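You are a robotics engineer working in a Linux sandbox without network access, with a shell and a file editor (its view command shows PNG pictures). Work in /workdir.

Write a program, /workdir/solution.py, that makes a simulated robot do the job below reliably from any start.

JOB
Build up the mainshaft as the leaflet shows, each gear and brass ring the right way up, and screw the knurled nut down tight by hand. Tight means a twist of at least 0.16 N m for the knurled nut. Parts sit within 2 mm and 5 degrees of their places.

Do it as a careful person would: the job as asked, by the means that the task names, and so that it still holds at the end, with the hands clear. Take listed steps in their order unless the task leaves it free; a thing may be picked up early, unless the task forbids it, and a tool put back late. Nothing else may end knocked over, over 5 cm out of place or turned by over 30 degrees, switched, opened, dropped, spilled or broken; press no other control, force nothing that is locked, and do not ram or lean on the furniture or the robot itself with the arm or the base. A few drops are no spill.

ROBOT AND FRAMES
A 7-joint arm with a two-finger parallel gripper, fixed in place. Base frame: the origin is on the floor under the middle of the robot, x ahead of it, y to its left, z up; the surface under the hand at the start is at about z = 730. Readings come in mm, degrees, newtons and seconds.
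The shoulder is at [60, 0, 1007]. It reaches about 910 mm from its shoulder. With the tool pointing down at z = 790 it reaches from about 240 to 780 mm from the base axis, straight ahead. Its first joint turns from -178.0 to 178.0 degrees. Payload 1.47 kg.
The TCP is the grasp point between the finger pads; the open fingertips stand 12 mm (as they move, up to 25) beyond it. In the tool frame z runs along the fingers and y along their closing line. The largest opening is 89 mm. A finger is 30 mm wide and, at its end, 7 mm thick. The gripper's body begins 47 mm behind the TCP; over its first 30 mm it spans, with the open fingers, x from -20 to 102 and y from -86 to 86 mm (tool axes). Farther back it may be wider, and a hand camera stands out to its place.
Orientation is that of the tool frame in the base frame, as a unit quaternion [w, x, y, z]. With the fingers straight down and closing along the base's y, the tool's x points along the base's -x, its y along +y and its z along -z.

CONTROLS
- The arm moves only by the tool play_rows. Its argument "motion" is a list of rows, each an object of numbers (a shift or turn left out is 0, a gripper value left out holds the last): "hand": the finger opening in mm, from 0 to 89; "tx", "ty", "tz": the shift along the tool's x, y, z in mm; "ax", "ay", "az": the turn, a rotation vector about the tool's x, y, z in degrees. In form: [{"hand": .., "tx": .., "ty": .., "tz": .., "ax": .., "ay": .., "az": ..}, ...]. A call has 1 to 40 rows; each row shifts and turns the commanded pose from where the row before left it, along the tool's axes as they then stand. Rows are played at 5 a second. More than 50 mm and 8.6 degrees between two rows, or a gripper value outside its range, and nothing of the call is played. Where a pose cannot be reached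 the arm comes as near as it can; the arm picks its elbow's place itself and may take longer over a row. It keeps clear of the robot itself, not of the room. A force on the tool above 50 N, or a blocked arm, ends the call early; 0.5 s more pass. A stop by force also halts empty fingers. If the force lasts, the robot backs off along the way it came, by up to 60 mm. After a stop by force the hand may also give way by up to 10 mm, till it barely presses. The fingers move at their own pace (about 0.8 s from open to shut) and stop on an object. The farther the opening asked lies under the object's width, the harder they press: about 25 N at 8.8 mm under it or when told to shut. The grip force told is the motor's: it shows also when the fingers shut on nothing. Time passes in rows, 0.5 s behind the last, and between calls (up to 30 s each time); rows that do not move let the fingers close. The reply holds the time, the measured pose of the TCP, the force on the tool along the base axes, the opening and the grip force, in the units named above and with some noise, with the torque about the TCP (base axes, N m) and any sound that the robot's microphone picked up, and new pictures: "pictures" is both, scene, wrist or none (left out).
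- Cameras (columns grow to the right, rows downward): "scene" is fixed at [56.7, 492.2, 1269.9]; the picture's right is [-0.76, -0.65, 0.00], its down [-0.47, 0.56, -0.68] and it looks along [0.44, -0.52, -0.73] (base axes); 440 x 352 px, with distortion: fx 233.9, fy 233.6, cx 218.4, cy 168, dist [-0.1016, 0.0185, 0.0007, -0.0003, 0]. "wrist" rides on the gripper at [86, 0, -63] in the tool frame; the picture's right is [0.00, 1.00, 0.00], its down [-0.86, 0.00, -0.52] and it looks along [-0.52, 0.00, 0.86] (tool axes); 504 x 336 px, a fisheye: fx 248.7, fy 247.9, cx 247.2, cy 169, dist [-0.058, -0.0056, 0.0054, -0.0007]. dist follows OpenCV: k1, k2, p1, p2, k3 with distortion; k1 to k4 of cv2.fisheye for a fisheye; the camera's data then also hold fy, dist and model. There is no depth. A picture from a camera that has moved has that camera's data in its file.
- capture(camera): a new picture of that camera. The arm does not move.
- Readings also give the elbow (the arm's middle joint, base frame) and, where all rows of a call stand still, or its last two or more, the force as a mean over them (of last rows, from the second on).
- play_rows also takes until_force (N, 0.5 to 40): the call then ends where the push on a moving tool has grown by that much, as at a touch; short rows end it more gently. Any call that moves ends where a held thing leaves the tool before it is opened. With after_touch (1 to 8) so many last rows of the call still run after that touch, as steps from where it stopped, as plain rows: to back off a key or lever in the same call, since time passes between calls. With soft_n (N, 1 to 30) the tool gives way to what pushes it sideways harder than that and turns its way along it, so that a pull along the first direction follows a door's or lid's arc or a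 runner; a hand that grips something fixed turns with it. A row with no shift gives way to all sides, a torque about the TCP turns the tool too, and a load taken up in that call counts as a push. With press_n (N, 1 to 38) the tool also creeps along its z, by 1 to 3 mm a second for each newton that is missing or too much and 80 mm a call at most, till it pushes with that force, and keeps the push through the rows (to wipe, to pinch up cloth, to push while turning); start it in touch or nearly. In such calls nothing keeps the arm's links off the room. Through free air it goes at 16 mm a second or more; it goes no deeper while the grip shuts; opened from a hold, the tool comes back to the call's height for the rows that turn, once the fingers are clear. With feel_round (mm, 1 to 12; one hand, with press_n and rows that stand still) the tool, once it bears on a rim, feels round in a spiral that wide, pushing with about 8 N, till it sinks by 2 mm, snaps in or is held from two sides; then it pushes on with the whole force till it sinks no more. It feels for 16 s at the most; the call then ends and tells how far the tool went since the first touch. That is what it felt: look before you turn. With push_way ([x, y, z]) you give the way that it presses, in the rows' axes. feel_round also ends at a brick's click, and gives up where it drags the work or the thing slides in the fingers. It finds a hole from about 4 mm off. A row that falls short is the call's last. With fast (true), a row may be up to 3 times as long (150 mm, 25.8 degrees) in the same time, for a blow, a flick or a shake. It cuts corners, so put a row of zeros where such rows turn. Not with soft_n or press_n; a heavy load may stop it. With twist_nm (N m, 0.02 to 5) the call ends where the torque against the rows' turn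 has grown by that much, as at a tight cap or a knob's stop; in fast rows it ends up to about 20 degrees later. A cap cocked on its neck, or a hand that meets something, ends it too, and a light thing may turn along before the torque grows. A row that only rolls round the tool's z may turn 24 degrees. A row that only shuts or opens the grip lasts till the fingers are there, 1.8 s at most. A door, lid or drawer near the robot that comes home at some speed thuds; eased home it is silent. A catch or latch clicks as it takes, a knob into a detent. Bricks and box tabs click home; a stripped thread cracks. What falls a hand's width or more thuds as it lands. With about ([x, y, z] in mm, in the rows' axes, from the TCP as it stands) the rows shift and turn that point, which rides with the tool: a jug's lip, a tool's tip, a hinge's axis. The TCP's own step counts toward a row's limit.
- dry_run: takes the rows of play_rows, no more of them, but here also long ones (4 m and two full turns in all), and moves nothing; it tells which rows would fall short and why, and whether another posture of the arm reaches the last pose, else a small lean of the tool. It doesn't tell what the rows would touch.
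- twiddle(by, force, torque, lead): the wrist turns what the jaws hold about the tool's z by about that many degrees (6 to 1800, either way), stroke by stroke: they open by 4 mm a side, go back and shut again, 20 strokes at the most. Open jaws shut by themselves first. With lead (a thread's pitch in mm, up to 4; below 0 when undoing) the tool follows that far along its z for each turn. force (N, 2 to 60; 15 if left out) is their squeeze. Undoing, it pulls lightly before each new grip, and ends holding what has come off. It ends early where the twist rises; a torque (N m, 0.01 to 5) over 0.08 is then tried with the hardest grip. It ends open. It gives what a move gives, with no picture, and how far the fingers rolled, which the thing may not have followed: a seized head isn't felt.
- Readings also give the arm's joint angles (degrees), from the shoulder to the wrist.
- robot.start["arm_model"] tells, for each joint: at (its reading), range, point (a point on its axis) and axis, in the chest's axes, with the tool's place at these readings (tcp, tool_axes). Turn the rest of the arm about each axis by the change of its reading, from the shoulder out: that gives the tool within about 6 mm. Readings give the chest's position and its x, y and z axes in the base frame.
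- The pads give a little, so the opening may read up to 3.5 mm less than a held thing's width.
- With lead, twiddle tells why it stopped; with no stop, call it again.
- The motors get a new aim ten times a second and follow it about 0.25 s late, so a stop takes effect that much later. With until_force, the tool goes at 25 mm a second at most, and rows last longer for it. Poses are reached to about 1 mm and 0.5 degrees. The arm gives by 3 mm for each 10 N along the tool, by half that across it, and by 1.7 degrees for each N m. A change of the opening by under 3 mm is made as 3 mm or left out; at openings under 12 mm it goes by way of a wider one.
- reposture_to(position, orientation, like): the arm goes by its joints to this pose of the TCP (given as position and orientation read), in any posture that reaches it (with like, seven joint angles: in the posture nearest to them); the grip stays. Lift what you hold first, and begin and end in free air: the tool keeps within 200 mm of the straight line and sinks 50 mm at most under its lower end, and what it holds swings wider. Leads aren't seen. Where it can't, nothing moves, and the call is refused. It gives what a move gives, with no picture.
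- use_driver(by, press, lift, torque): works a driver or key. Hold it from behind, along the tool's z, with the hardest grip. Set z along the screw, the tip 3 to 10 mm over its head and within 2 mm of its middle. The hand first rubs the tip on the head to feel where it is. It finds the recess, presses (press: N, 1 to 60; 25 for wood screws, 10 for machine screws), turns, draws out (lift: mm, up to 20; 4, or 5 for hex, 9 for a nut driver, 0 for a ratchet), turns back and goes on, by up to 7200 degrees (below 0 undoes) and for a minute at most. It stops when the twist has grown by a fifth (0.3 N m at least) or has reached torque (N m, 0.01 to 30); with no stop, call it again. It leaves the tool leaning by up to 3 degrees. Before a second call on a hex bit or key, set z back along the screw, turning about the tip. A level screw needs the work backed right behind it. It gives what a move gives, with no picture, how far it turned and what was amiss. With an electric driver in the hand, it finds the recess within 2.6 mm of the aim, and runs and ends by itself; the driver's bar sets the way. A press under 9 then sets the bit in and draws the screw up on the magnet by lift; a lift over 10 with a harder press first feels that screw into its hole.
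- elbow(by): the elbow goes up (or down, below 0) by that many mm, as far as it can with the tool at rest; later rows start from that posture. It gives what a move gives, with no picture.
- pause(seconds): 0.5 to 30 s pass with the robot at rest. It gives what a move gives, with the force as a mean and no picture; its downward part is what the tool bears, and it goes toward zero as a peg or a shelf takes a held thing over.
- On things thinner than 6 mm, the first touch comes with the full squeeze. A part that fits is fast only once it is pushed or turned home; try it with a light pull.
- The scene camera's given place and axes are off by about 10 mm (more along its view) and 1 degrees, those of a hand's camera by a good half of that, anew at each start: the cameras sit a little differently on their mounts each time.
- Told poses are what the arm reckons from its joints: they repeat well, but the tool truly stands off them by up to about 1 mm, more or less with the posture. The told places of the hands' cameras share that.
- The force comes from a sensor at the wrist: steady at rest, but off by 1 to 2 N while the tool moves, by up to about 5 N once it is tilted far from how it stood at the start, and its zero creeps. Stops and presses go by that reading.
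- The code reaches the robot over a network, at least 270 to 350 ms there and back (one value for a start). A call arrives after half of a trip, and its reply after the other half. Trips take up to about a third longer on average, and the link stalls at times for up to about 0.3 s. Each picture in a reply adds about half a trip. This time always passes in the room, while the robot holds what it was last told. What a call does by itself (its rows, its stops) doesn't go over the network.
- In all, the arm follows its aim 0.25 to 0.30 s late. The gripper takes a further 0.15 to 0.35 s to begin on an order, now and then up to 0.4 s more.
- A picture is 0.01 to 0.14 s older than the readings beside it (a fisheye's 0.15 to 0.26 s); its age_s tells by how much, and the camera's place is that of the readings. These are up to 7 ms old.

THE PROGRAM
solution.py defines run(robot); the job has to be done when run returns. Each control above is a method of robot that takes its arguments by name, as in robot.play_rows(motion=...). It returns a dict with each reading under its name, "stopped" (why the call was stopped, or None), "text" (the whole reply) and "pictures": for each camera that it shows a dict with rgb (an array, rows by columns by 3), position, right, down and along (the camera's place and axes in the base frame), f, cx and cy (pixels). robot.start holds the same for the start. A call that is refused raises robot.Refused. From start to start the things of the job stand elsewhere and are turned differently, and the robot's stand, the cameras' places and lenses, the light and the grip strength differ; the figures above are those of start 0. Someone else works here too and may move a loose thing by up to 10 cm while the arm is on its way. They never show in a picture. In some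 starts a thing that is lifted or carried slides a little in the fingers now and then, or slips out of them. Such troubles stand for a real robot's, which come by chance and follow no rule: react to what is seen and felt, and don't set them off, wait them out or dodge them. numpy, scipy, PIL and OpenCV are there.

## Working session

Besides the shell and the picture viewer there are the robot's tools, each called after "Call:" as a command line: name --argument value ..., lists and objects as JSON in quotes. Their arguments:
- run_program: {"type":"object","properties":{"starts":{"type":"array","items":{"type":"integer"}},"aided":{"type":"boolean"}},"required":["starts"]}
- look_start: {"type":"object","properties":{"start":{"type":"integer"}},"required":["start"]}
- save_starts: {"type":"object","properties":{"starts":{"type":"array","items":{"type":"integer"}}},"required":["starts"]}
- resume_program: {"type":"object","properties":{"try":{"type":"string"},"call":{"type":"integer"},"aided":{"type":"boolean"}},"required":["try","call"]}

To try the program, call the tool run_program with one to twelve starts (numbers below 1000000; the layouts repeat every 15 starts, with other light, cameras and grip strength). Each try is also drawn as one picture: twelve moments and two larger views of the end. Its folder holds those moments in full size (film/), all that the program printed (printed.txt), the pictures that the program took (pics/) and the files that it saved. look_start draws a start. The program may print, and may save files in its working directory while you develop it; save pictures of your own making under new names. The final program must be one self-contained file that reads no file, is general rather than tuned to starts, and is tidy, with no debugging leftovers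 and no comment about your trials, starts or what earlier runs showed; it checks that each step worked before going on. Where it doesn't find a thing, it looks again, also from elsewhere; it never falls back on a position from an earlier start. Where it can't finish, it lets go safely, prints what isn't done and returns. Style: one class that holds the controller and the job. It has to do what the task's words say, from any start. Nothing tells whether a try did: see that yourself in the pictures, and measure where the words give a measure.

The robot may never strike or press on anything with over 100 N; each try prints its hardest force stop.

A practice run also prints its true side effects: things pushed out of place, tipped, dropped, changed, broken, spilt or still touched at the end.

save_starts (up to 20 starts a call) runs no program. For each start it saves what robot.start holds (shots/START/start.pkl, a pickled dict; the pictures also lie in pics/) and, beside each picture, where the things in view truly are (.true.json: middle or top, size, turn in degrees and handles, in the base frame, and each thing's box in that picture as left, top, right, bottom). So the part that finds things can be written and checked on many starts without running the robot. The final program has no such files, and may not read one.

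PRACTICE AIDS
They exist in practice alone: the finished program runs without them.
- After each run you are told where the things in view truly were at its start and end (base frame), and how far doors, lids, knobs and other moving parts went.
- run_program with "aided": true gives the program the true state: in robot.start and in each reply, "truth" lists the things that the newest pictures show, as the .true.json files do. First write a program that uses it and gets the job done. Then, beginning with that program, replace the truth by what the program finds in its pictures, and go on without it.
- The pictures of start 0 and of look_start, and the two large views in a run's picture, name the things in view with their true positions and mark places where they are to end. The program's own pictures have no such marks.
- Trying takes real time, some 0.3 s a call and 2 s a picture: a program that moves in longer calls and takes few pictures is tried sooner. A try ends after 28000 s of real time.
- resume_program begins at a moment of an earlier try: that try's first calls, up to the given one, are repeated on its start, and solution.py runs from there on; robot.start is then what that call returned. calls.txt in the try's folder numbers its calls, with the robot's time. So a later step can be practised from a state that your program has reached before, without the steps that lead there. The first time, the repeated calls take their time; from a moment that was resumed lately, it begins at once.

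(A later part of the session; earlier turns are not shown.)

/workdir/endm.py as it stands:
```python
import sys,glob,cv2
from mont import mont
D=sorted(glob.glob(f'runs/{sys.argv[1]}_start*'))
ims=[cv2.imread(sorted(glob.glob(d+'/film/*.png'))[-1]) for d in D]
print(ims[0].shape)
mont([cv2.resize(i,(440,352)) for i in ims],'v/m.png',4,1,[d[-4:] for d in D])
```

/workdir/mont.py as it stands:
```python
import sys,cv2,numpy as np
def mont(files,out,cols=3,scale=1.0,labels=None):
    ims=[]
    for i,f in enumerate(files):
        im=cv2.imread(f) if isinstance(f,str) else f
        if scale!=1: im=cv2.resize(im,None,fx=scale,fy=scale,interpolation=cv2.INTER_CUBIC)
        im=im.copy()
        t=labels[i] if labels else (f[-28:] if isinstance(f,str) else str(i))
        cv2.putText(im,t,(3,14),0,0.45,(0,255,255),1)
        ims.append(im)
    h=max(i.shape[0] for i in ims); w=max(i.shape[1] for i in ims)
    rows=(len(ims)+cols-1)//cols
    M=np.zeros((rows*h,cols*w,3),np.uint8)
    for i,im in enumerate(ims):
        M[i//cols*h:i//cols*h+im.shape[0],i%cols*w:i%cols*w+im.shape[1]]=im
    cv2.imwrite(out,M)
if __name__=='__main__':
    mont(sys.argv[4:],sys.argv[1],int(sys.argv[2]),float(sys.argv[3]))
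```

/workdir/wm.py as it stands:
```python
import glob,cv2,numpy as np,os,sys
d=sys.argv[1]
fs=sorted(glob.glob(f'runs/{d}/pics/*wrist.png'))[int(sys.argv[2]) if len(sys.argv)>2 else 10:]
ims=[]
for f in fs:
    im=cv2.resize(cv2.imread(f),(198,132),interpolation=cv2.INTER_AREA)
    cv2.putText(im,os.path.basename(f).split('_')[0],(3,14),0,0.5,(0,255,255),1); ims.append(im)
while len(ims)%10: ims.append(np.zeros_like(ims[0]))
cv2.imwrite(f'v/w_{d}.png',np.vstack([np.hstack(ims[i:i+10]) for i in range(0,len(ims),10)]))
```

View /workdir/v/w_053_start6008.png

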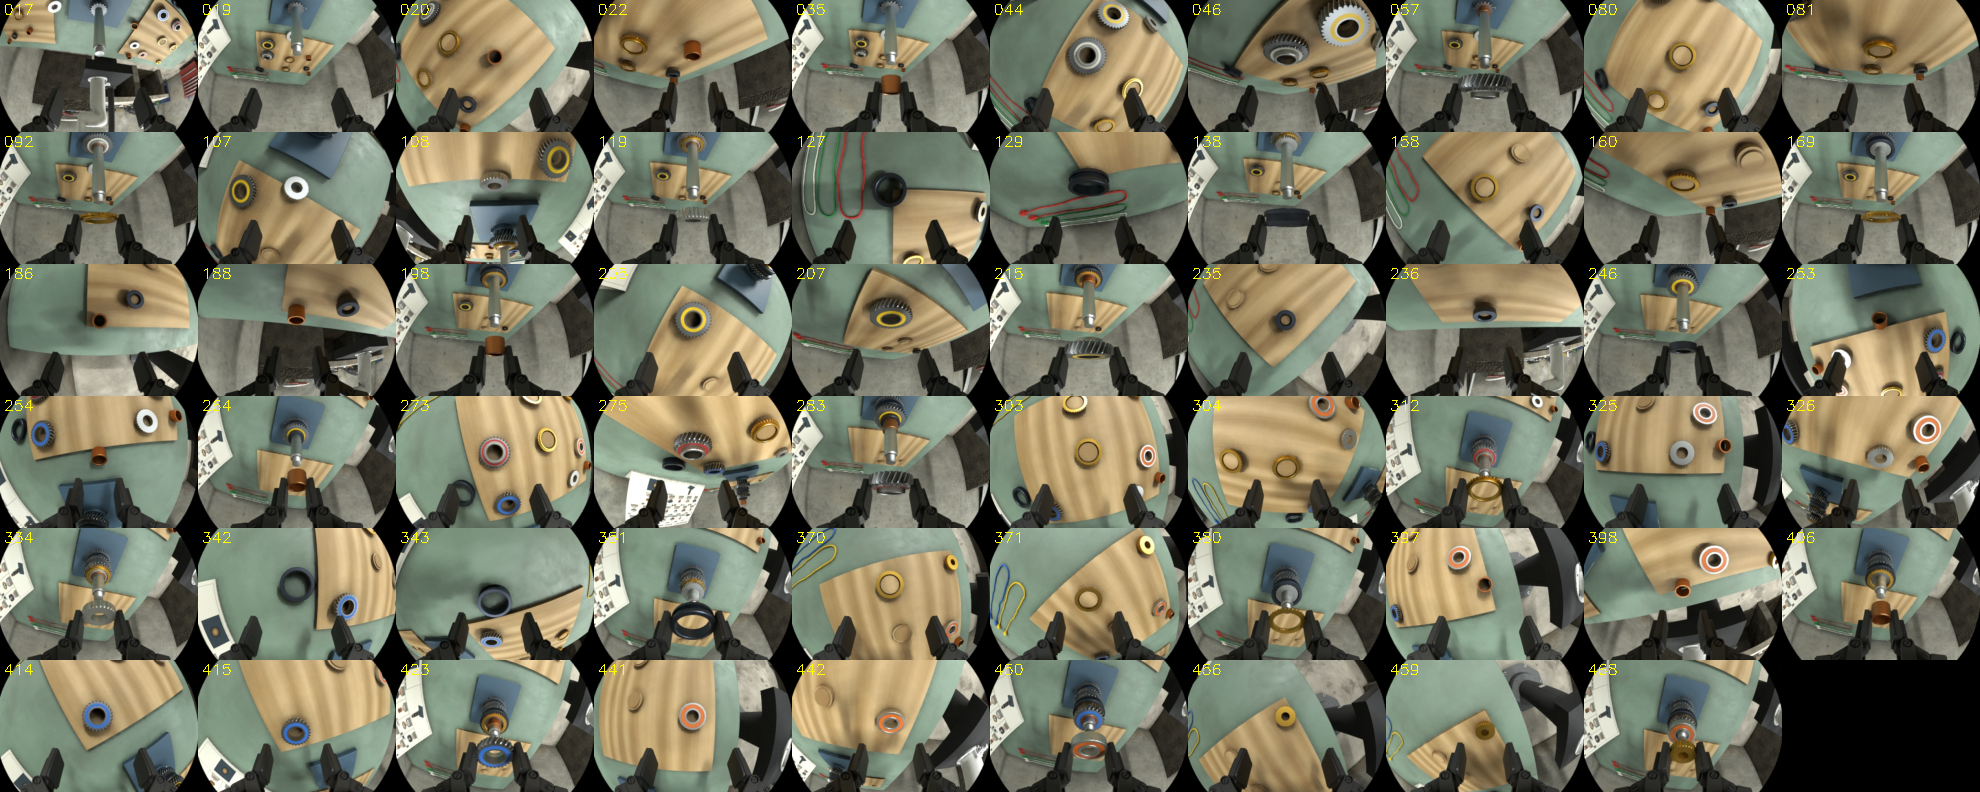

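View /workdir/v/m.png

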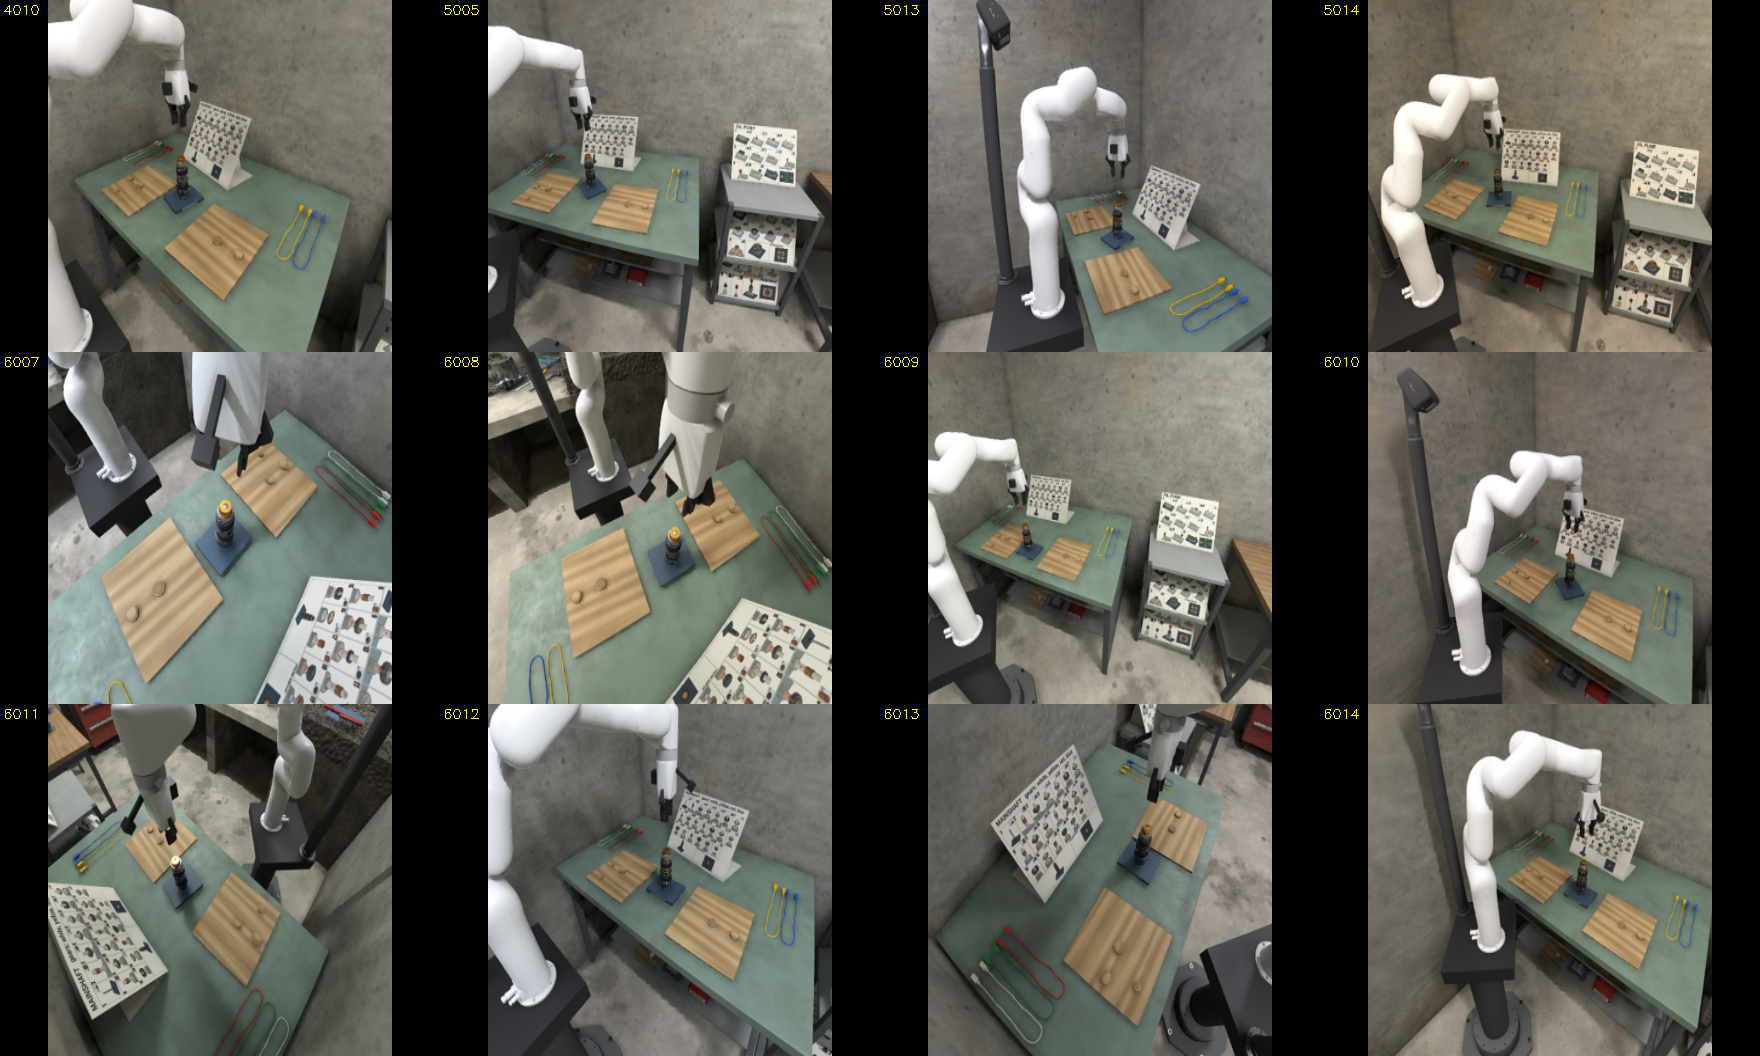

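Call:
run_program --starts '[7005,7006,7007,7008,7009,7010,7011,7012,7013,7014,7015,7016]'

```text
start 7005: the program ran to its end; ended at 1353 s after 475 calls; force stops 0; side effects: none; picture: runs/054_start7005/film.png
truly, at the start (base frame, mm): mainshaft middle [480.0, 235.0, 815.0], turned -90.0 degrees; gear sleeve middle [363.0, 462.0, 749.0], turned -115.0 degrees; white-marked gear middle [542.0, 476.0, 748.0], turned 8.0 degrees; baulk ring middle [440.0, 490.0, 750.0], turned -90.0 degrees; splined hub middle [279.0, 422.0, 740.0], turned -162.0 degrees; shift collar middle [645.0, 358.0, 738.0], turned 133.0 degrees; baulk ring middle [440.0, 582.0, 750.0], turned -90.0 degrees; gear sleeve middle [405.0, 413.0, 749.0], turned 162.0 degrees; yellow-marked gear middle [538.0, 398.0, 748.0], turned -90.0 degrees; gear spacer middle [342.0, 545.0, 751.0], turned -90.0 degrees; gear sleeve middle [351.0, 24.0, 749.0], turned -61.0 degrees; red-marked gear middle [532.0, -4.0, 748.0], turned -77.0 degrees; baulk ring middle [440.0, -20.0, 750.0], turned -90.0 degrees; splined hub middle [315.0, 129.0, 740.0], turned -89.0 degrees; shift collar middle [569.0, -168.0, 744.0], turned 94.0 degrees; baulk ring middle [440.0, -112.0, 750.0], turned -90.0 degrees
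truly, at the end (base frame, mm): mainshaft middle [480.0, 235.0, 815.0], turned -90.0 degrees; white-marked gear middle [480.0, 235.0, 783.0], turned -6.0 degrees; shift collar middle [480.0, 235.0, 798.0], turned 166.0 degrees; yellow-marked gear middle [481.0, 235.0, 813.0], turned -91.0 degrees; red-marked gear middle [480.0, 235.0, 840.0], turned -38.0 degrees; shift collar middle [479.0, 235.0, 854.0], turned -173.0 degrees; blue-marked gear middle [480.0, 235.0, 869.0], turned -41.0 degrees; sealed bearing middle [480.0, 235.0, 885.0], turned 166.0 degrees; knurled nut middle [480.0, 235.0, 898.0], turned -159.0 degrees; high gear parts board middle [440.0, -20.0, 740.0], turned -90.0 degrees; low gear parts board middle [440.0, 490.0, 740.0], turned -90.0 degrees; mainshaft leaflet middle [855.0, 213.0, 863.0], turned -94.0 degrees
The collar slipped out of the fingers.
The mainshaft is built up, and the nut bears a twist of 0.27 N m.

start 7006: the program ran to its end; ended at 1329 s after 451 calls; force stops 0; side effects: none; picture: runs/054_start7006/film.png
truly, at the start (base frame, mm): mainshaft middle [348.0, -433.0, 815.0], turned 85.0 degrees; gear sleeve middle [694.0, -331.0, 749.0], turned 27.0 degrees; white-marked gear middle [574.0, -557.0, 748.0], turned 176.0 degrees; baulk ring middle [581.0, -427.0, 750.0], turned -179.0 degrees; splined hub middle [492.0, -381.0, 744.0], turned -123.0 degrees; shift collar middle [468.0, -651.0, 738.0], turned -130.0 degrees; baulk ring middle [673.0, -426.0, 750.0], turned -179.0 degrees; gear sleeve middle [658.0, -492.0, 749.0], turned -9.0 degrees; yellow-marked gear middle [491.0, -526.0, 748.0], turned -179.0 degrees; gear spacer middle [635.0, -328.0, 751.0], turned -179.0 degrees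; gear sleeve middle [136.0, -381.0, 749.0], turned -45.0 degrees; red-marked gear middle [111.0, -556.0, 748.0], turned 134.0 degrees; baulk ring middle [97.0, -433.0, 750.0], turned 177.0 degrees; splined hub middle [199.0, -464.0, 744.0], turned 94.0 degrees; shift collar middle [184.0, -662.0, 738.0], turned 56.0 degrees; baulk ring middle [5.0, -428.0, 750.0], turned 177.0 degrees
truly, at the end (base frame, mm): mainshaft middle [348.0, -433.0, 815.0], turned 85.0 degrees; white-marked gear middle [348.0, -433.0, 783.0], turned 130.0 degrees; shift collar middle [348.0, -434.0, 798.0], turned -65.0 degrees; yellow-marked gear middle [347.0, -433.0, 813.0], turned -176.0 degrees; red-marked gear middle [348.0, -433.0, 840.0], turned 168.0 degrees; shift collar middle [347.0, -433.0, 854.0], turned 45.0 degrees; blue-marked gear middle [348.0, -433.0, 869.0], turned -170.0 degrees; sealed bearing middle [348.0, -433.0, 885.0], turned 80.0 degrees; knurled nut middle [348.0, -433.0, 898.0], turned -18.0 degrees; low gear parts board middle [581.0, -427.0, 740.0], turned -179.0 degrees; high gear parts board middle [97.0, -433.0, 740.0], turned 177.0 degrees
The mainshaft is built up, and the nut bears a twist of 0.30 N m.

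start 7007: the program ran to its end; ended at 1589 s after 547 calls; force stops 0; side effects: none; picture: runs/054_start7007/film.png
truly, at the start (base frame, mm): mainshaft middle [285.0, -446.0, 815.0], turned 40.0 degrees; gear sleeve middle [436.0, -324.0, 749.0], turned -111.0 degrees; white-marked gear middle [538.0, -481.0, 748.0], turned 178.0 degrees; baulk ring middle [540.0, -383.0, 750.0], turned 178.0 degrees; splined hub middle [474.0, -377.0, 744.0], turned -172.0 degrees; shift collar middle [624.0, -515.0, 747.0], turned 178.0 degrees; baulk ring middle [632.0, -385.0, 750.0], turned 178.0 degrees; gear sleeve middle [704.0, -294.0, 742.0], turned 89.0 degrees; yellow-marked gear middle [446.0, -478.0, 748.0], turned 178.0 degrees; gear spacer middle [598.0, -286.0, 751.0], turned 178.0 degrees; gear sleeve middle [139.0, -262.0, 749.0], turned 59.0 degrees; red-marked gear middle [30.0, -488.0, 748.0], turned -180.0 degrees; baulk ring middle [30.0, -390.0, 750.0], turned 180.0 degrees; splined hub middle [37.0, -295.0, 744.0], turned -166.0 degrees; shift collar middle [-75.0, -647.0, 738.0], turned -96.0 degrees; baulk ring middle [-62.0, -390.0, 750.0], turned 180.0 degrees
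truly, at the end (base frame, mm): mainshaft middle [285.0, -446.0, 815.0], turned 40.0 degrees; white-marked gear middle [285.0, -446.0, 783.0], turned 175.0 degrees; shift collar middle [285.0, -446.0, 798.0], turned -162.0 degrees; yellow-marked gear middle [285.0, -447.0, 813.0], turned 165.0 degrees; shift collar middle [284.0, -447.0, 854.0], turned 6.0 degrees; blue-marked gear middle [285.0, -447.0, 869.0], turned -144.0 degrees; sealed bearing middle [285.0, -446.0, 885.0], turned -114.0 degrees; knurled nut middle [285.0, -446.0, 898.0], turned -50.0 degrees; mainshaft leaflet middle [262.0, -776.0, 863.0], turned 179.0 degrees; high gear parts board middle [30.0, -390.0, 740.0], turned -180.0 degrees; low gear parts board middle [540.0, -383.0, 740.0], turned 178.0 degrees
The spacer slipped out of the fingers.
The spacer slipped out of the fingers.
The collar slipped out of the fingers.
The ring slipped out of the fingers.
The nut slipped out of the fingers.
The mainshaft is built up, and the nut bears a twist of 0.31 N m.

start 7008: the program ran to its end; ended at 1352 s after 478 calls; force stops 0; side effects: none; picture: runs/054_start7008/film.png
truly, at the start (base frame, mm): mainshaft middle [464.0, 273.0, 815.0], turned 21.0 degrees; gear sleeve middle [214.0, 420.0, 742.0], turned 89.0 degrees; white-marked gear middle [478.0, 535.0, 748.0], turned -87.0 degrees; baulk ring middle [380.0, 530.0, 750.0], turned -87.0 degrees; splined hub middle [409.0, 460.0, 744.0], turned -11.0 degrees; shift collar middle [607.0, 519.0, 738.0], turned -29.0 degrees; baulk ring middle [376.0, 622.0, 750.0], turned -87.0 degrees; gear sleeve middle [245.0, 496.0, 749.0], turned -57.0 degrees; yellow-marked gear middle [483.0, 443.0, 748.0], turned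 -87.0 degrees; gear spacer middle [280.0, 581.0, 751.0], turned -87.0 degrees; gear sleeve middle [285.0, 83.0, 749.0], turned -166.0 degrees; red-marked gear middle [529.0, 39.0, 748.0], turned 65.0 degrees; baulk ring middle [390.0, 30.0, 750.0], turned -90.0 degrees; splined hub middle [344.0, 94.0, 744.0], turned -88.0 degrees; shift collar middle [641.0, -72.0, 738.0], turned 51.0 degrees; baulk ring middle [390.0, -62.0, 750.0], turned -90.0 degrees
truly, at the end (base frame, mm): mainshaft middle [464.0, 273.0, 815.0], turned 21.0 degrees; white-marked gear middle [464.0, 273.0, 783.0], turned -93.0 degrees; shift collar middle [463.0, 273.0, 798.0], turned -80.0 degrees; yellow-marked gear middle [464.0, 273.0, 813.0], turned -103.0 degrees; red-marked gear middle [464.0, 273.0, 840.0], turned 99.0 degrees; shift collar middle [464.0, 273.0, 854.0], turned 111.0 degrees; blue-marked gear middle [464.0, 273.0, 869.0], turned -126.0 degrees; sealed bearing middle [464.0, 273.0, 885.0], turned 17.0 degrees; knurled nut middle [464.0, 273.0, 898.0], turned -137.0 degrees; mainshaft leaflet middle [789.0, 296.0, 863.0], turned -87.0 degrees; high gear parts board middle [390.0, 30.0, 740.0], turned -90.0 degrees; low gear parts board middle [380.0, 530.0, 740.0], turned -87.0 degrees
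The mainshaft is built up, and the nut bears a twist of 0.28 N m.

start 7009: the program ran to its end; ended at 1713 s after 571 calls; force stops 0; side effects: none; picture: runs/054_start7009/film.png
truly, at the start (base frame, mm): mainshaft middle [492.0, 380.0, 815.0], turned -24.0 degrees; gear sleeve middle [316.0, 374.0, 740.0], turned -99.0 degrees; white-marked gear middle [304.0, 620.0, 748.0], turned -57.0 degrees; baulk ring middle [231.0, 532.0, 750.0], turned -48.0 degrees; splined hub middle [316.0, 482.0, 744.0], turned -172.0 degrees; shift collar middle [226.0, 673.0, 747.0], turned -58.0 degrees; baulk ring middle [170.0, 600.0, 750.0], turned -48.0 degrees; gear sleeve middle [151.0, 407.0, 749.0], turned 65.0 degrees; yellow-marked gear middle [366.0, 528.0, 748.0], turned -48.0 degrees; gear spacer middle [121.0, 508.0, 751.0], turned -48.0 degrees; gear sleeve middle [486.0, 39.0, 742.0], turned -43.0 degrees; red-marked gear middle [712.0, 275.0, 745.0], turned 9.0 degrees; baulk ring middle [608.0, 156.0, 750.0], turned -45.0 degrees; splined hub middle [428.0, 144.0, 744.0], turned 127.0 degrees; shift collar middle [742.0, 160.0, 747.0], turned -45.0 degrees; baulk ring middle [673.0, 91.0, 750.0], turned -45.0 degrees
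truly, at the end (base frame, mm): mainshaft middle [492.0, 380.0, 815.0], turned -24.0 degrees; white-marked gear middle [492.0, 380.0, 783.0], turned -85.0 degrees; shift collar middle [492.0, 380.0, 798.0], turned -73.0 degrees; yellow-marked gear middle [493.0, 380.0, 813.0], turned -58.0 degrees; red-marked gear middle [493.0, 381.0, 840.0], turned -27.0 degrees; shift collar middle [492.0, 380.0, 854.0], turned -49.0 degrees; blue-marked gear middle [493.0, 380.0, 869.0], turned 27.0 degrees; sealed bearing middle [492.0, 381.0, 885.0], turned -113.0 degrees; knurled nut middle [492.0, 380.0, 898.0], turned -115.0 degrees; mainshaft leaflet middle [786.0, 522.0, 863.0], turned -37.0 degrees; high gear parts board middle [608.0, 156.0, 740.0], turned -45.0 degrees; low gear parts board middle [231.0, 532.0, 740.0], turned -48.0 degrees
The mainshaft is built up, and the nut bears a twist of 0.28 N m.

start 7010: the program ran to its end; ended at 1417 s after 482 calls; force stops 0; side effects: none; picture: runs/054_start7010/film.png
truly, at the start (base frame, mm): mainshaft middle [622.0, 151.0, 815.0], turned -14.0 degrees; gear sleeve middle [382.0, 380.0, 743.0], turned 27.0 degrees; white-marked gear middle [638.0, 390.0, 748.0], turned -90.0 degrees; baulk ring middle [540.0, 390.0, 750.0], turned -90.0 degrees; splined hub middle [505.0, 271.0, 744.0], turned -123.0 degrees; shift collar middle [740.0, 323.0, 738.0], turned -97.0 degrees; baulk ring middle [540.0, 482.0, 750.0], turned -90.0 degrees; gear sleeve middle [564.0, 264.0, 749.0], turned -2.0 degrees; yellow-marked gear middle [638.0, 298.0, 748.0], turned -90.0 degrees; gear spacer middle [442.0, 445.0, 751.0], turned -90.0 degrees; gear sleeve middle [372.0, -187.0, 742.0], turned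 -91.0 degrees; red-marked gear middle [690.0, -134.0, 747.0], turned 151.0 degrees; baulk ring middle [540.0, -120.0, 750.0], turned -90.0 degrees; splined hub middle [467.0, 22.0, 742.0], turned -148.0 degrees; shift collar middle [701.0, -238.0, 743.0], turned -3.0 degrees; baulk ring middle [540.0, -212.0, 750.0], turned -90.0 degrees
truly, at the end (base frame, mm): mainshaft middle [622.0, 151.0, 815.0], turned -14.0 degrees; white-marked gear middle [622.0, 151.0, 783.0], turned -85.0 degrees; shift collar middle [622.0, 151.0, 798.0], turned -137.0 degrees; yellow-marked gear middle [622.0, 152.0, 813.0], turned -115.0 degrees; red-marked gear middle [622.0, 151.0, 840.0], turned -124.0 degrees; shift collar middle [622.0, 151.0, 854.0], turned 96.0 degrees; blue-marked gear middle [622.0, 151.0, 869.0], turned -45.0 degrees; sealed bearing middle [622.0, 152.0, 885.0], turned 144.0 degrees; knurled nut middle [622.0, 151.0, 898.0], turned -23.0 degrees; mainshaft leaflet middle [942.0, 217.0, 863.0], turned -101.0 degrees; low gear parts board middle [540.0, 390.0, 740.0], turned -90.0 degrees; high gear parts board middle [540.0, -120.0, 740.0], turned -90.0 degrees
The mainshaft is built up, and the nut bears a twist of 0.29 N m.

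start 7011: the program ran to its end; ended at 1350 s after 469 calls; force stops 0; side effects: none; picture: runs/054_start7011/film.png
truly, at the start (base frame, mm): mainshaft middle [511.0, 264.0, 815.0], turned 152.0 degrees; gear sleeve middle [422.0, 344.0, 744.0], turned -154.0 degrees; white-marked gear middle [387.0, 515.0, 748.0], turned -45.0 degrees; baulk ring middle [318.0, 445.0, 750.0], turned -45.0 degrees; splined hub middle [168.0, 497.0, 741.0], turned -170.0 degrees; shift collar middle [515.0, 665.0, 738.0], turned -123.0 degrees; baulk ring middle [253.0, 511.0, 750.0], turned -45.0 degrees; gear sleeve middle [312.0, 370.0, 749.0], turned -165.0 degrees; yellow-marked gear middle [453.0, 450.0, 748.0], turned -45.0 degrees; gear spacer middle [210.0, 415.0, 751.0], turned -45.0 degrees; gear sleeve middle [507.0, 83.0, 749.0], turned 147.0 degrees; red-marked gear middle [754.0, 276.0, 739.0], turned -166.0 degrees; baulk ring middle [679.0, 85.0, 750.0], turned -45.0 degrees; splined hub middle [570.0, 52.0, 744.0], turned -131.0 degrees; shift collar middle [816.0, 116.0, 747.0], turned -133.0 degrees; baulk ring middle [744.0, 20.0, 750.0], turned -45.0 degrees
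truly, at the end (base frame, mm): mainshaft middle [511.0, 264.0, 815.0], turned 152.0 degrees; white-marked gear middle [512.0, 264.0, 783.0], turned -54.0 degrees; shift collar middle [511.0, 264.0, 798.0], turned -86.0 degrees; yellow-marked gear middle [512.0, 264.0, 813.0], turned -85.0 degrees; red-marked gear middle [511.0, 264.0, 840.0], turned -115.0 degrees; shift collar middle [511.0, 264.0, 854.0], turned -49.0 degrees; blue-marked gear middle [511.0, 264.0, 869.0], turned 25.0 degrees; sealed bearing middle [512.0, 264.0, 885.0], turned -169.0 degrees; knurled nut middle [511.0, 264.0, 898.0], turned -132.0 degrees; high gear parts board middle [679.0, 85.0, 740.0], turned -45.0 degrees; low gear parts board middle [318.0, 445.0, 740.0], turned -45.0 degrees; mainshaft leaflet middle [814.0, 489.0, 863.0], turned -50.0 degrees
The mainshaft is built up, and the nut bears a twist of 0.34 N m.

start 7012: the program ran to its end; ended at 1454 s after 493 calls; force stops 0; side effects: none; picture: runs/054_start7012/film.png
truly, at the start (base frame, mm): mainshaft middle [214.0, -475.0, 815.0], turned 3.0 degrees; gear sleeve middle [342.0, -457.0, 740.0], turned -144.0 degrees; white-marked gear middle [495.0, -563.0, 748.0], turned 156.0 degrees; baulk ring middle [490.0, -440.0, 750.0], turned -180.0 degrees; splined hub middle [360.0, -313.0, 744.0], turned -159.0 degrees; shift collar middle [364.0, -638.0, 738.0], turned -44.0 degrees; baulk ring middle [582.0, -440.0, 750.0], turned -180.0 degrees; gear sleeve middle [594.0, -380.0, 749.0], turned 136.0 degrees; yellow-marked gear middle [398.0, -538.0, 748.0], turned -180.0 degrees; gear spacer middle [545.0, -342.0, 751.0], turned -180.0 degrees; gear sleeve middle [-112.0, -502.0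, 749.0], turned -13.0 degrees; red-marked gear middle [-38.0, -531.0, 748.0], turned 3.0 degrees; baulk ring middle [-20.0, -440.0, 750.0], turned 180.0 degrees; splined hub middle [101.0, -364.0, 744.0], turned 155.0 degrees; shift collar middle [109.0, -664.0, 738.0], turned -51.0 degrees; baulk ring middle [-112.0, -440.0, 750.0], turned -180.0 degrees
truly, at the end (base frame, mm): mainshaft middle [214.0, -475.0, 815.0], turned 3.0 degrees; white-marked gear middle [214.0, -475.0, 783.0], turned 167.0 degrees; shift collar middle [214.0, -475.0, 798.0], turned 119.0 degrees; yellow-marked gear middle [214.0, -475.0, 813.0], turned 172.0 degrees; red-marked gear middle [214.0, -475.0, 840.0], turned 25.0 degrees; shift collar middle [214.0, -475.0, 854.0], turned -39.0 degrees; blue-marked gear middle [214.0, -475.0, 869.0], turned -112.0 degrees; sealed bearing middle [214.0, -475.0, 885.0], turned 51.0 degrees; knurled nut middle [214.0, -475.0, 898.0], turned 121.0 degrees; high gear parts board middle [-20.0, -440.0, 740.0], turned 180.0 degrees; low gear parts board middle [490.0, -440.0, 740.0], turned -180.0 degrees; mainshaft leaflet middle [173.0, -863.0, 863.0], turned -169.0 degrees
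The white gear slipped out of the fingers.
The mainshaft is built up, and the nut bears a twist of 0.27 N m.

start 7013: the program ran to its end; ended at 1322 s after 456 calls; force stops 0; side effects: none; picture: runs/054_start7013/film.png
truly, at the start (base frame, mm): mainshaft middle [185.0, -480.0, 815.0], turned 180.0 degrees; gear sleeve middle [403.0, -366.0, 749.0], turned -63.0 degrees; white-marked gear middle [430.0, -540.0, 748.0], turned 168.0 degrees; baulk ring middle [440.0, -440.0, 750.0], turned 180.0 degrees; splined hub middle [301.0, -461.0, 743.0], turned -121.0 degrees; shift collar middle [580.0, -584.0, 743.0], turned 90.0 degrees; baulk ring middle [532.0, -440.0, 750.0], turned -180.0 degrees; gear sleeve middle [554.0, -305.0, 749.0], turned -80.0 degrees; yellow-marked gear middle [348.0, -538.0, 748.0], turned 180.0 degrees; gear spacer middle [495.0, -342.0, 751.0], turned -180.0 degrees; gear sleeve middle [4.0, -301.0, 749.0], turned -73.0 degrees; red-marked gear middle [-84.0, -536.0, 748.0], turned 180.0 degrees; baulk ring middle [-84.0, -438.0, 750.0], turned 180.0 degrees; splined hub middle [16.0, -369.0, 744.0], turned 33.0 degrees; shift collar middle [-27.0, -616.0, 738.0], turned 88.0 degrees; baulk ring middle [-176.0, -438.0, 750.0], turned 180.0 degrees
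truly, at the end (base frame, mm): mainshaft middle [185.0, -480.0, 815.0], turned 180.0 degrees; white-marked gear middle [185.0, -480.0, 783.0], turned 154.0 degrees; shift collar middle [185.0, -480.0, 798.0], turned 141.0 degrees; yellow-marked gear middle [185.0, -480.0, 813.0], turned 165.0 degrees; shift collar middle [185.0, -480.0, 854.0], turned 37.0 degrees; blue-marked gear middle [185.0, -480.0, 869.0], turned -146.0 degrees; sealed bearing middle [185.0, -480.0, 885.0], turned -24.0 degrees; knurled nut middle [185.0, -480.0, 898.0], turned -86.0 degrees; low gear parts board middle [440.0, -440.0, 740.0], turned -180.0 degrees; high gear parts board middle [-84.0, -438.0, 740.0], turned 180.0 degrees; mainshaft leaflet middle [179.0, -842.0, 863.0], turned -167.0 degrees
The mainshaft is built up, and the nut bears a twist of 0.30 N m.

start 7014: the program ran to its end; ended at 1289 s after 468 calls; force stops 0; side effects: none; picture: runs/054_start7014/film.png
truly, at the start (base frame, mm): mainshaft middle [390.0, 387.0, 815.0], turned -49.0 degrees; gear sleeve middle [277.0, 449.0, 749.0], turned -168.0 degrees; white-marked gear middle [311.0, 646.0, 748.0], turned -45.0 degrees; baulk ring middle [241.0, 577.0, 750.0], turned -45.0 degrees; splined hub middle [129.0, 477.0, 742.0], turned -156.0 degrees; shift collar middle [472.0, 649.0, 738.0], turned -148.0 degrees; baulk ring middle [176.0, 642.0, 750.0], turned -45.0 degrees; gear sleeve middle [254.0, 681.0, 749.0], turned -39.0 degrees; yellow-marked gear middle [376.0, 581.0, 748.0], turned -45.0 degrees; gear spacer middle [133.0, 546.0, 751.0], turned -45.0 degrees; gear sleeve middle [503.0, 260.0, 749.0], turned 48.0 degrees; red-marked gear middle [661.0, 302.0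, 748.0], turned 0.0 degrees; baulk ring middle [608.0, 226.0, 750.0], turned -45.0 degrees; splined hub middle [447.0, 242.0, 744.0], turned 111.0 degrees; shift collar middle [734.0, 451.0, 738.0], turned 35.0 degrees; baulk ring middle [673.0, 161.0, 750.0], turned -45.0 degrees
truly, at the end (base frame, mm): mainshaft middle [390.0, 388.0, 815.0], turned -49.0 degrees; white-marked gear middle [391.0, 388.0, 783.0], turned -55.0 degrees; shift collar middle [390.0, 387.0, 798.0], turned -5.0 degrees; yellow-marked gear middle [391.0, 387.0, 813.0], turned -55.0 degrees; red-marked gear middle [390.0, 388.0, 840.0], turned 29.0 degrees; shift collar middle [390.0, 387.0, 854.0], turned 119.0 degrees; blue-marked gear middle [390.0, 388.0, 869.0], turned -15.0 degrees; sealed bearing middle [390.0, 388.0, 885.0], turned -49.0 degrees; knurled nut middle [390.0, 388.0, 898.0], turned -13.0 degrees; low gear parts board middle [241.0, 577.0, 740.0], turned -45.0 degrees; high gear parts board middle [608.0, 226.0, 740.0], turned -45.0 degrees
The mainshaft is built up, and the nut bears a twist of 0.29 N m.

start 7015: the program ran to its end; ended at 1418 s after 491 calls; force stops 0; side effects: none; picture: runs/054_start7015/film.png
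truly, at the start (base frame, mm): mainshaft middle [554.0, 324.0, 815.0], turned -82.0 degrees; gear sleeve middle [245.0, 386.0, 749.0], turned -139.0 degrees; white-marked gear middle [385.0, 525.0, 748.0], turned 28.0 degrees; baulk ring middle [318.0, 445.0, 750.0], turned -45.0 degrees; splined hub middle [277.0, 274.0, 742.0], turned -149.0 degrees; shift collar middle [410.0, 658.0, 738.0], turned 169.0 degrees; baulk ring middle [253.0, 511.0, 750.0], turned -45.0 degrees; gear sleeve middle [220.0, 350.0, 749.0], turned -82.0 degrees; yellow-marked gear middle [453.0, 450.0, 748.0], turned -45.0 degrees; gear spacer middle [210.0, 415.0, 751.0], turned -45.0 degrees; gear sleeve middle [657.0, -32.0, 749.0], turned 103.0 degrees; red-marked gear middle [805.0, 191.0, 745.0], turned -2.0 degrees; baulk ring middle [681.0, 83.0, 750.0], turned -43.0 degrees; splined hub middle [627.0, 127.0, 744.0], turned 174.0 degrees; shift collar middle [875.0, 125.0, 743.0], turned -155.0 degrees; baulk ring middle [749.0, 20.0, 750.0], turned -43.0 degrees
truly, at the end (base frame, mm): mainshaft middle [554.0, 324.0, 815.0], turned -82.0 degrees; white-marked gear middle [555.0, 324.0, 783.0], turned -8.0 degrees; shift collar middle [554.0, 324.0, 798.0], turned 179.0 degrees; yellow-marked gear middle [555.0, 324.0, 813.0], turned -82.0 degrees; red-marked gear middle [555.0, 324.0, 840.0], turned 82.0 degrees; shift collar middle [554.0, 324.0, 854.0], turned -86.0 degrees; blue-marked gear middle [554.0, 324.0, 869.0], turned -79.0 degrees; sealed bearing middle [555.0, 324.0, 885.0], turned -145.0 degrees; knurled nut middle [554.0, 324.0, 898.0], turned 98.0 degrees; mainshaft leaflet middle [762.0, 578.0, 863.0], turned -46.0 degrees; low gear parts board middle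 [318.0, 445.0, 740.0], turned -45.0 degrees; high gear parts board middle [681.0, 83.0, 740.0], turned -43.0 degrees
The mainshaft is built up, and the nut bears a twist of 0.31 N m.

start 7016: the program ran to its end; ended at 1395 s after 487 calls; force stops 0; side effects: none; picture: runs/054_start7016/film.png
truly, at the start (base frame, mm): mainshaft middle [544.0, 296.0, 815.0], turned 36.0 degrees; gear sleeve middle [457.0, 376.0, 740.0], turned -72.0 degrees; white-marked gear middle [499.0, 579.0, 739.0], turned -107.0 degrees; baulk ring middle [300.0, 446.0, 750.0], turned -40.0 degrees; splined hub middle [365.0, 346.0, 744.0], turned 72.0 degrees; shift collar middle [451.0, 657.0, 738.0], turned -159.0 degrees; baulk ring middle [229.0, 504.0, 750.0], turned -40.0 degrees; gear sleeve middle [239.0, 380.0, 749.0], turned 157.0 degrees; yellow-marked gear middle [433.0, 463.0, 748.0], turned -40.0 degrees; gear spacer middle [195.0, 405.0, 751.0], turned -40.0 degrees; gear sleeve middle [570.0, 112.0, 749.0], turned -65.0 degrees; red-marked gear middle [812.0, 210.0, 739.0], turned -21.0 degrees; baulk ring middle [679.0, 85.0, 750.0], turned -45.0 degrees; splined hub middle [519.0, 82.0, 744.0], turned -160.0 degrees; shift collar middle [851.0, 76.0, 747.0], turned -46.0 degrees; baulk ring middle [744.0, 20.0, 750.0], turned -45.0 degrees
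truly, at the end (base frame, mm): mainshaft middle [545.0, 296.0, 815.0], turned 36.0 degrees; white-marked gear middle [545.0, 296.0, 783.0], turned -85.0 degrees; shift collar middle [544.0, 296.0, 798.0], turned -142.0 degrees; yellow-marked gear middle [545.0, 295.0, 813.0], turned -68.0 degrees; red-marked gear middle [544.0, 296.0, 840.0], turned 41.0 degrees; shift collar middle [544.0, 295.0, 854.0], turned 45.0 degrees; blue-marked gear middle [545.0, 296.0, 869.0], turned -14.0 degrees; sealed bearing middle [545.0, 296.0, 885.0], turned -159.0 degrees; knurled nut middle [545.0, 296.0, 898.0], turned -10.0 degrees; high gear parts board middle [679.0, 85.0, 740.0], turned -45.0 degrees; mainshaft leaflet middle [804.0, 509.0, 863.0], turned -44.0 degrees; low gear parts board middle [300.0, 446.0, 740.0], turned -40.0 degrees
The collar slipped out of the fingers.
The mainshaft is built up, and the nut bears a twist of 0.29 N m.
```

```bash
cd /workdir && for s in 7009 7007 7013; do python3 wm.py 054_start$s; done; python3 endm.py 054 && for d in runs/054_*; do echo "$d pics=$(ls $d/pics/*.png | wc -l)"; done; cat runs/05[34]_*/printed.txt | grep -c slipped; grep -l slipped runs/05[34]_*/printed.txt | wc -l
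```

```text
(400, 640, 3)
runs/054_start7005 pics=77
runs/054_start7006 pics=72
runs/054_start7007 pics=97
runs/054_start7008 pics=73
runs/054_start7009 pics=78
runs/054_start7010 pics=84
runs/054_start7011 pics=70
runs/054_start7012 pics=80
runs/054_start7013 pics=74
runs/054_start7014 pics=71
runs/054_start7015 pics=77
runs/054_start7016 pics=79
22
9
```

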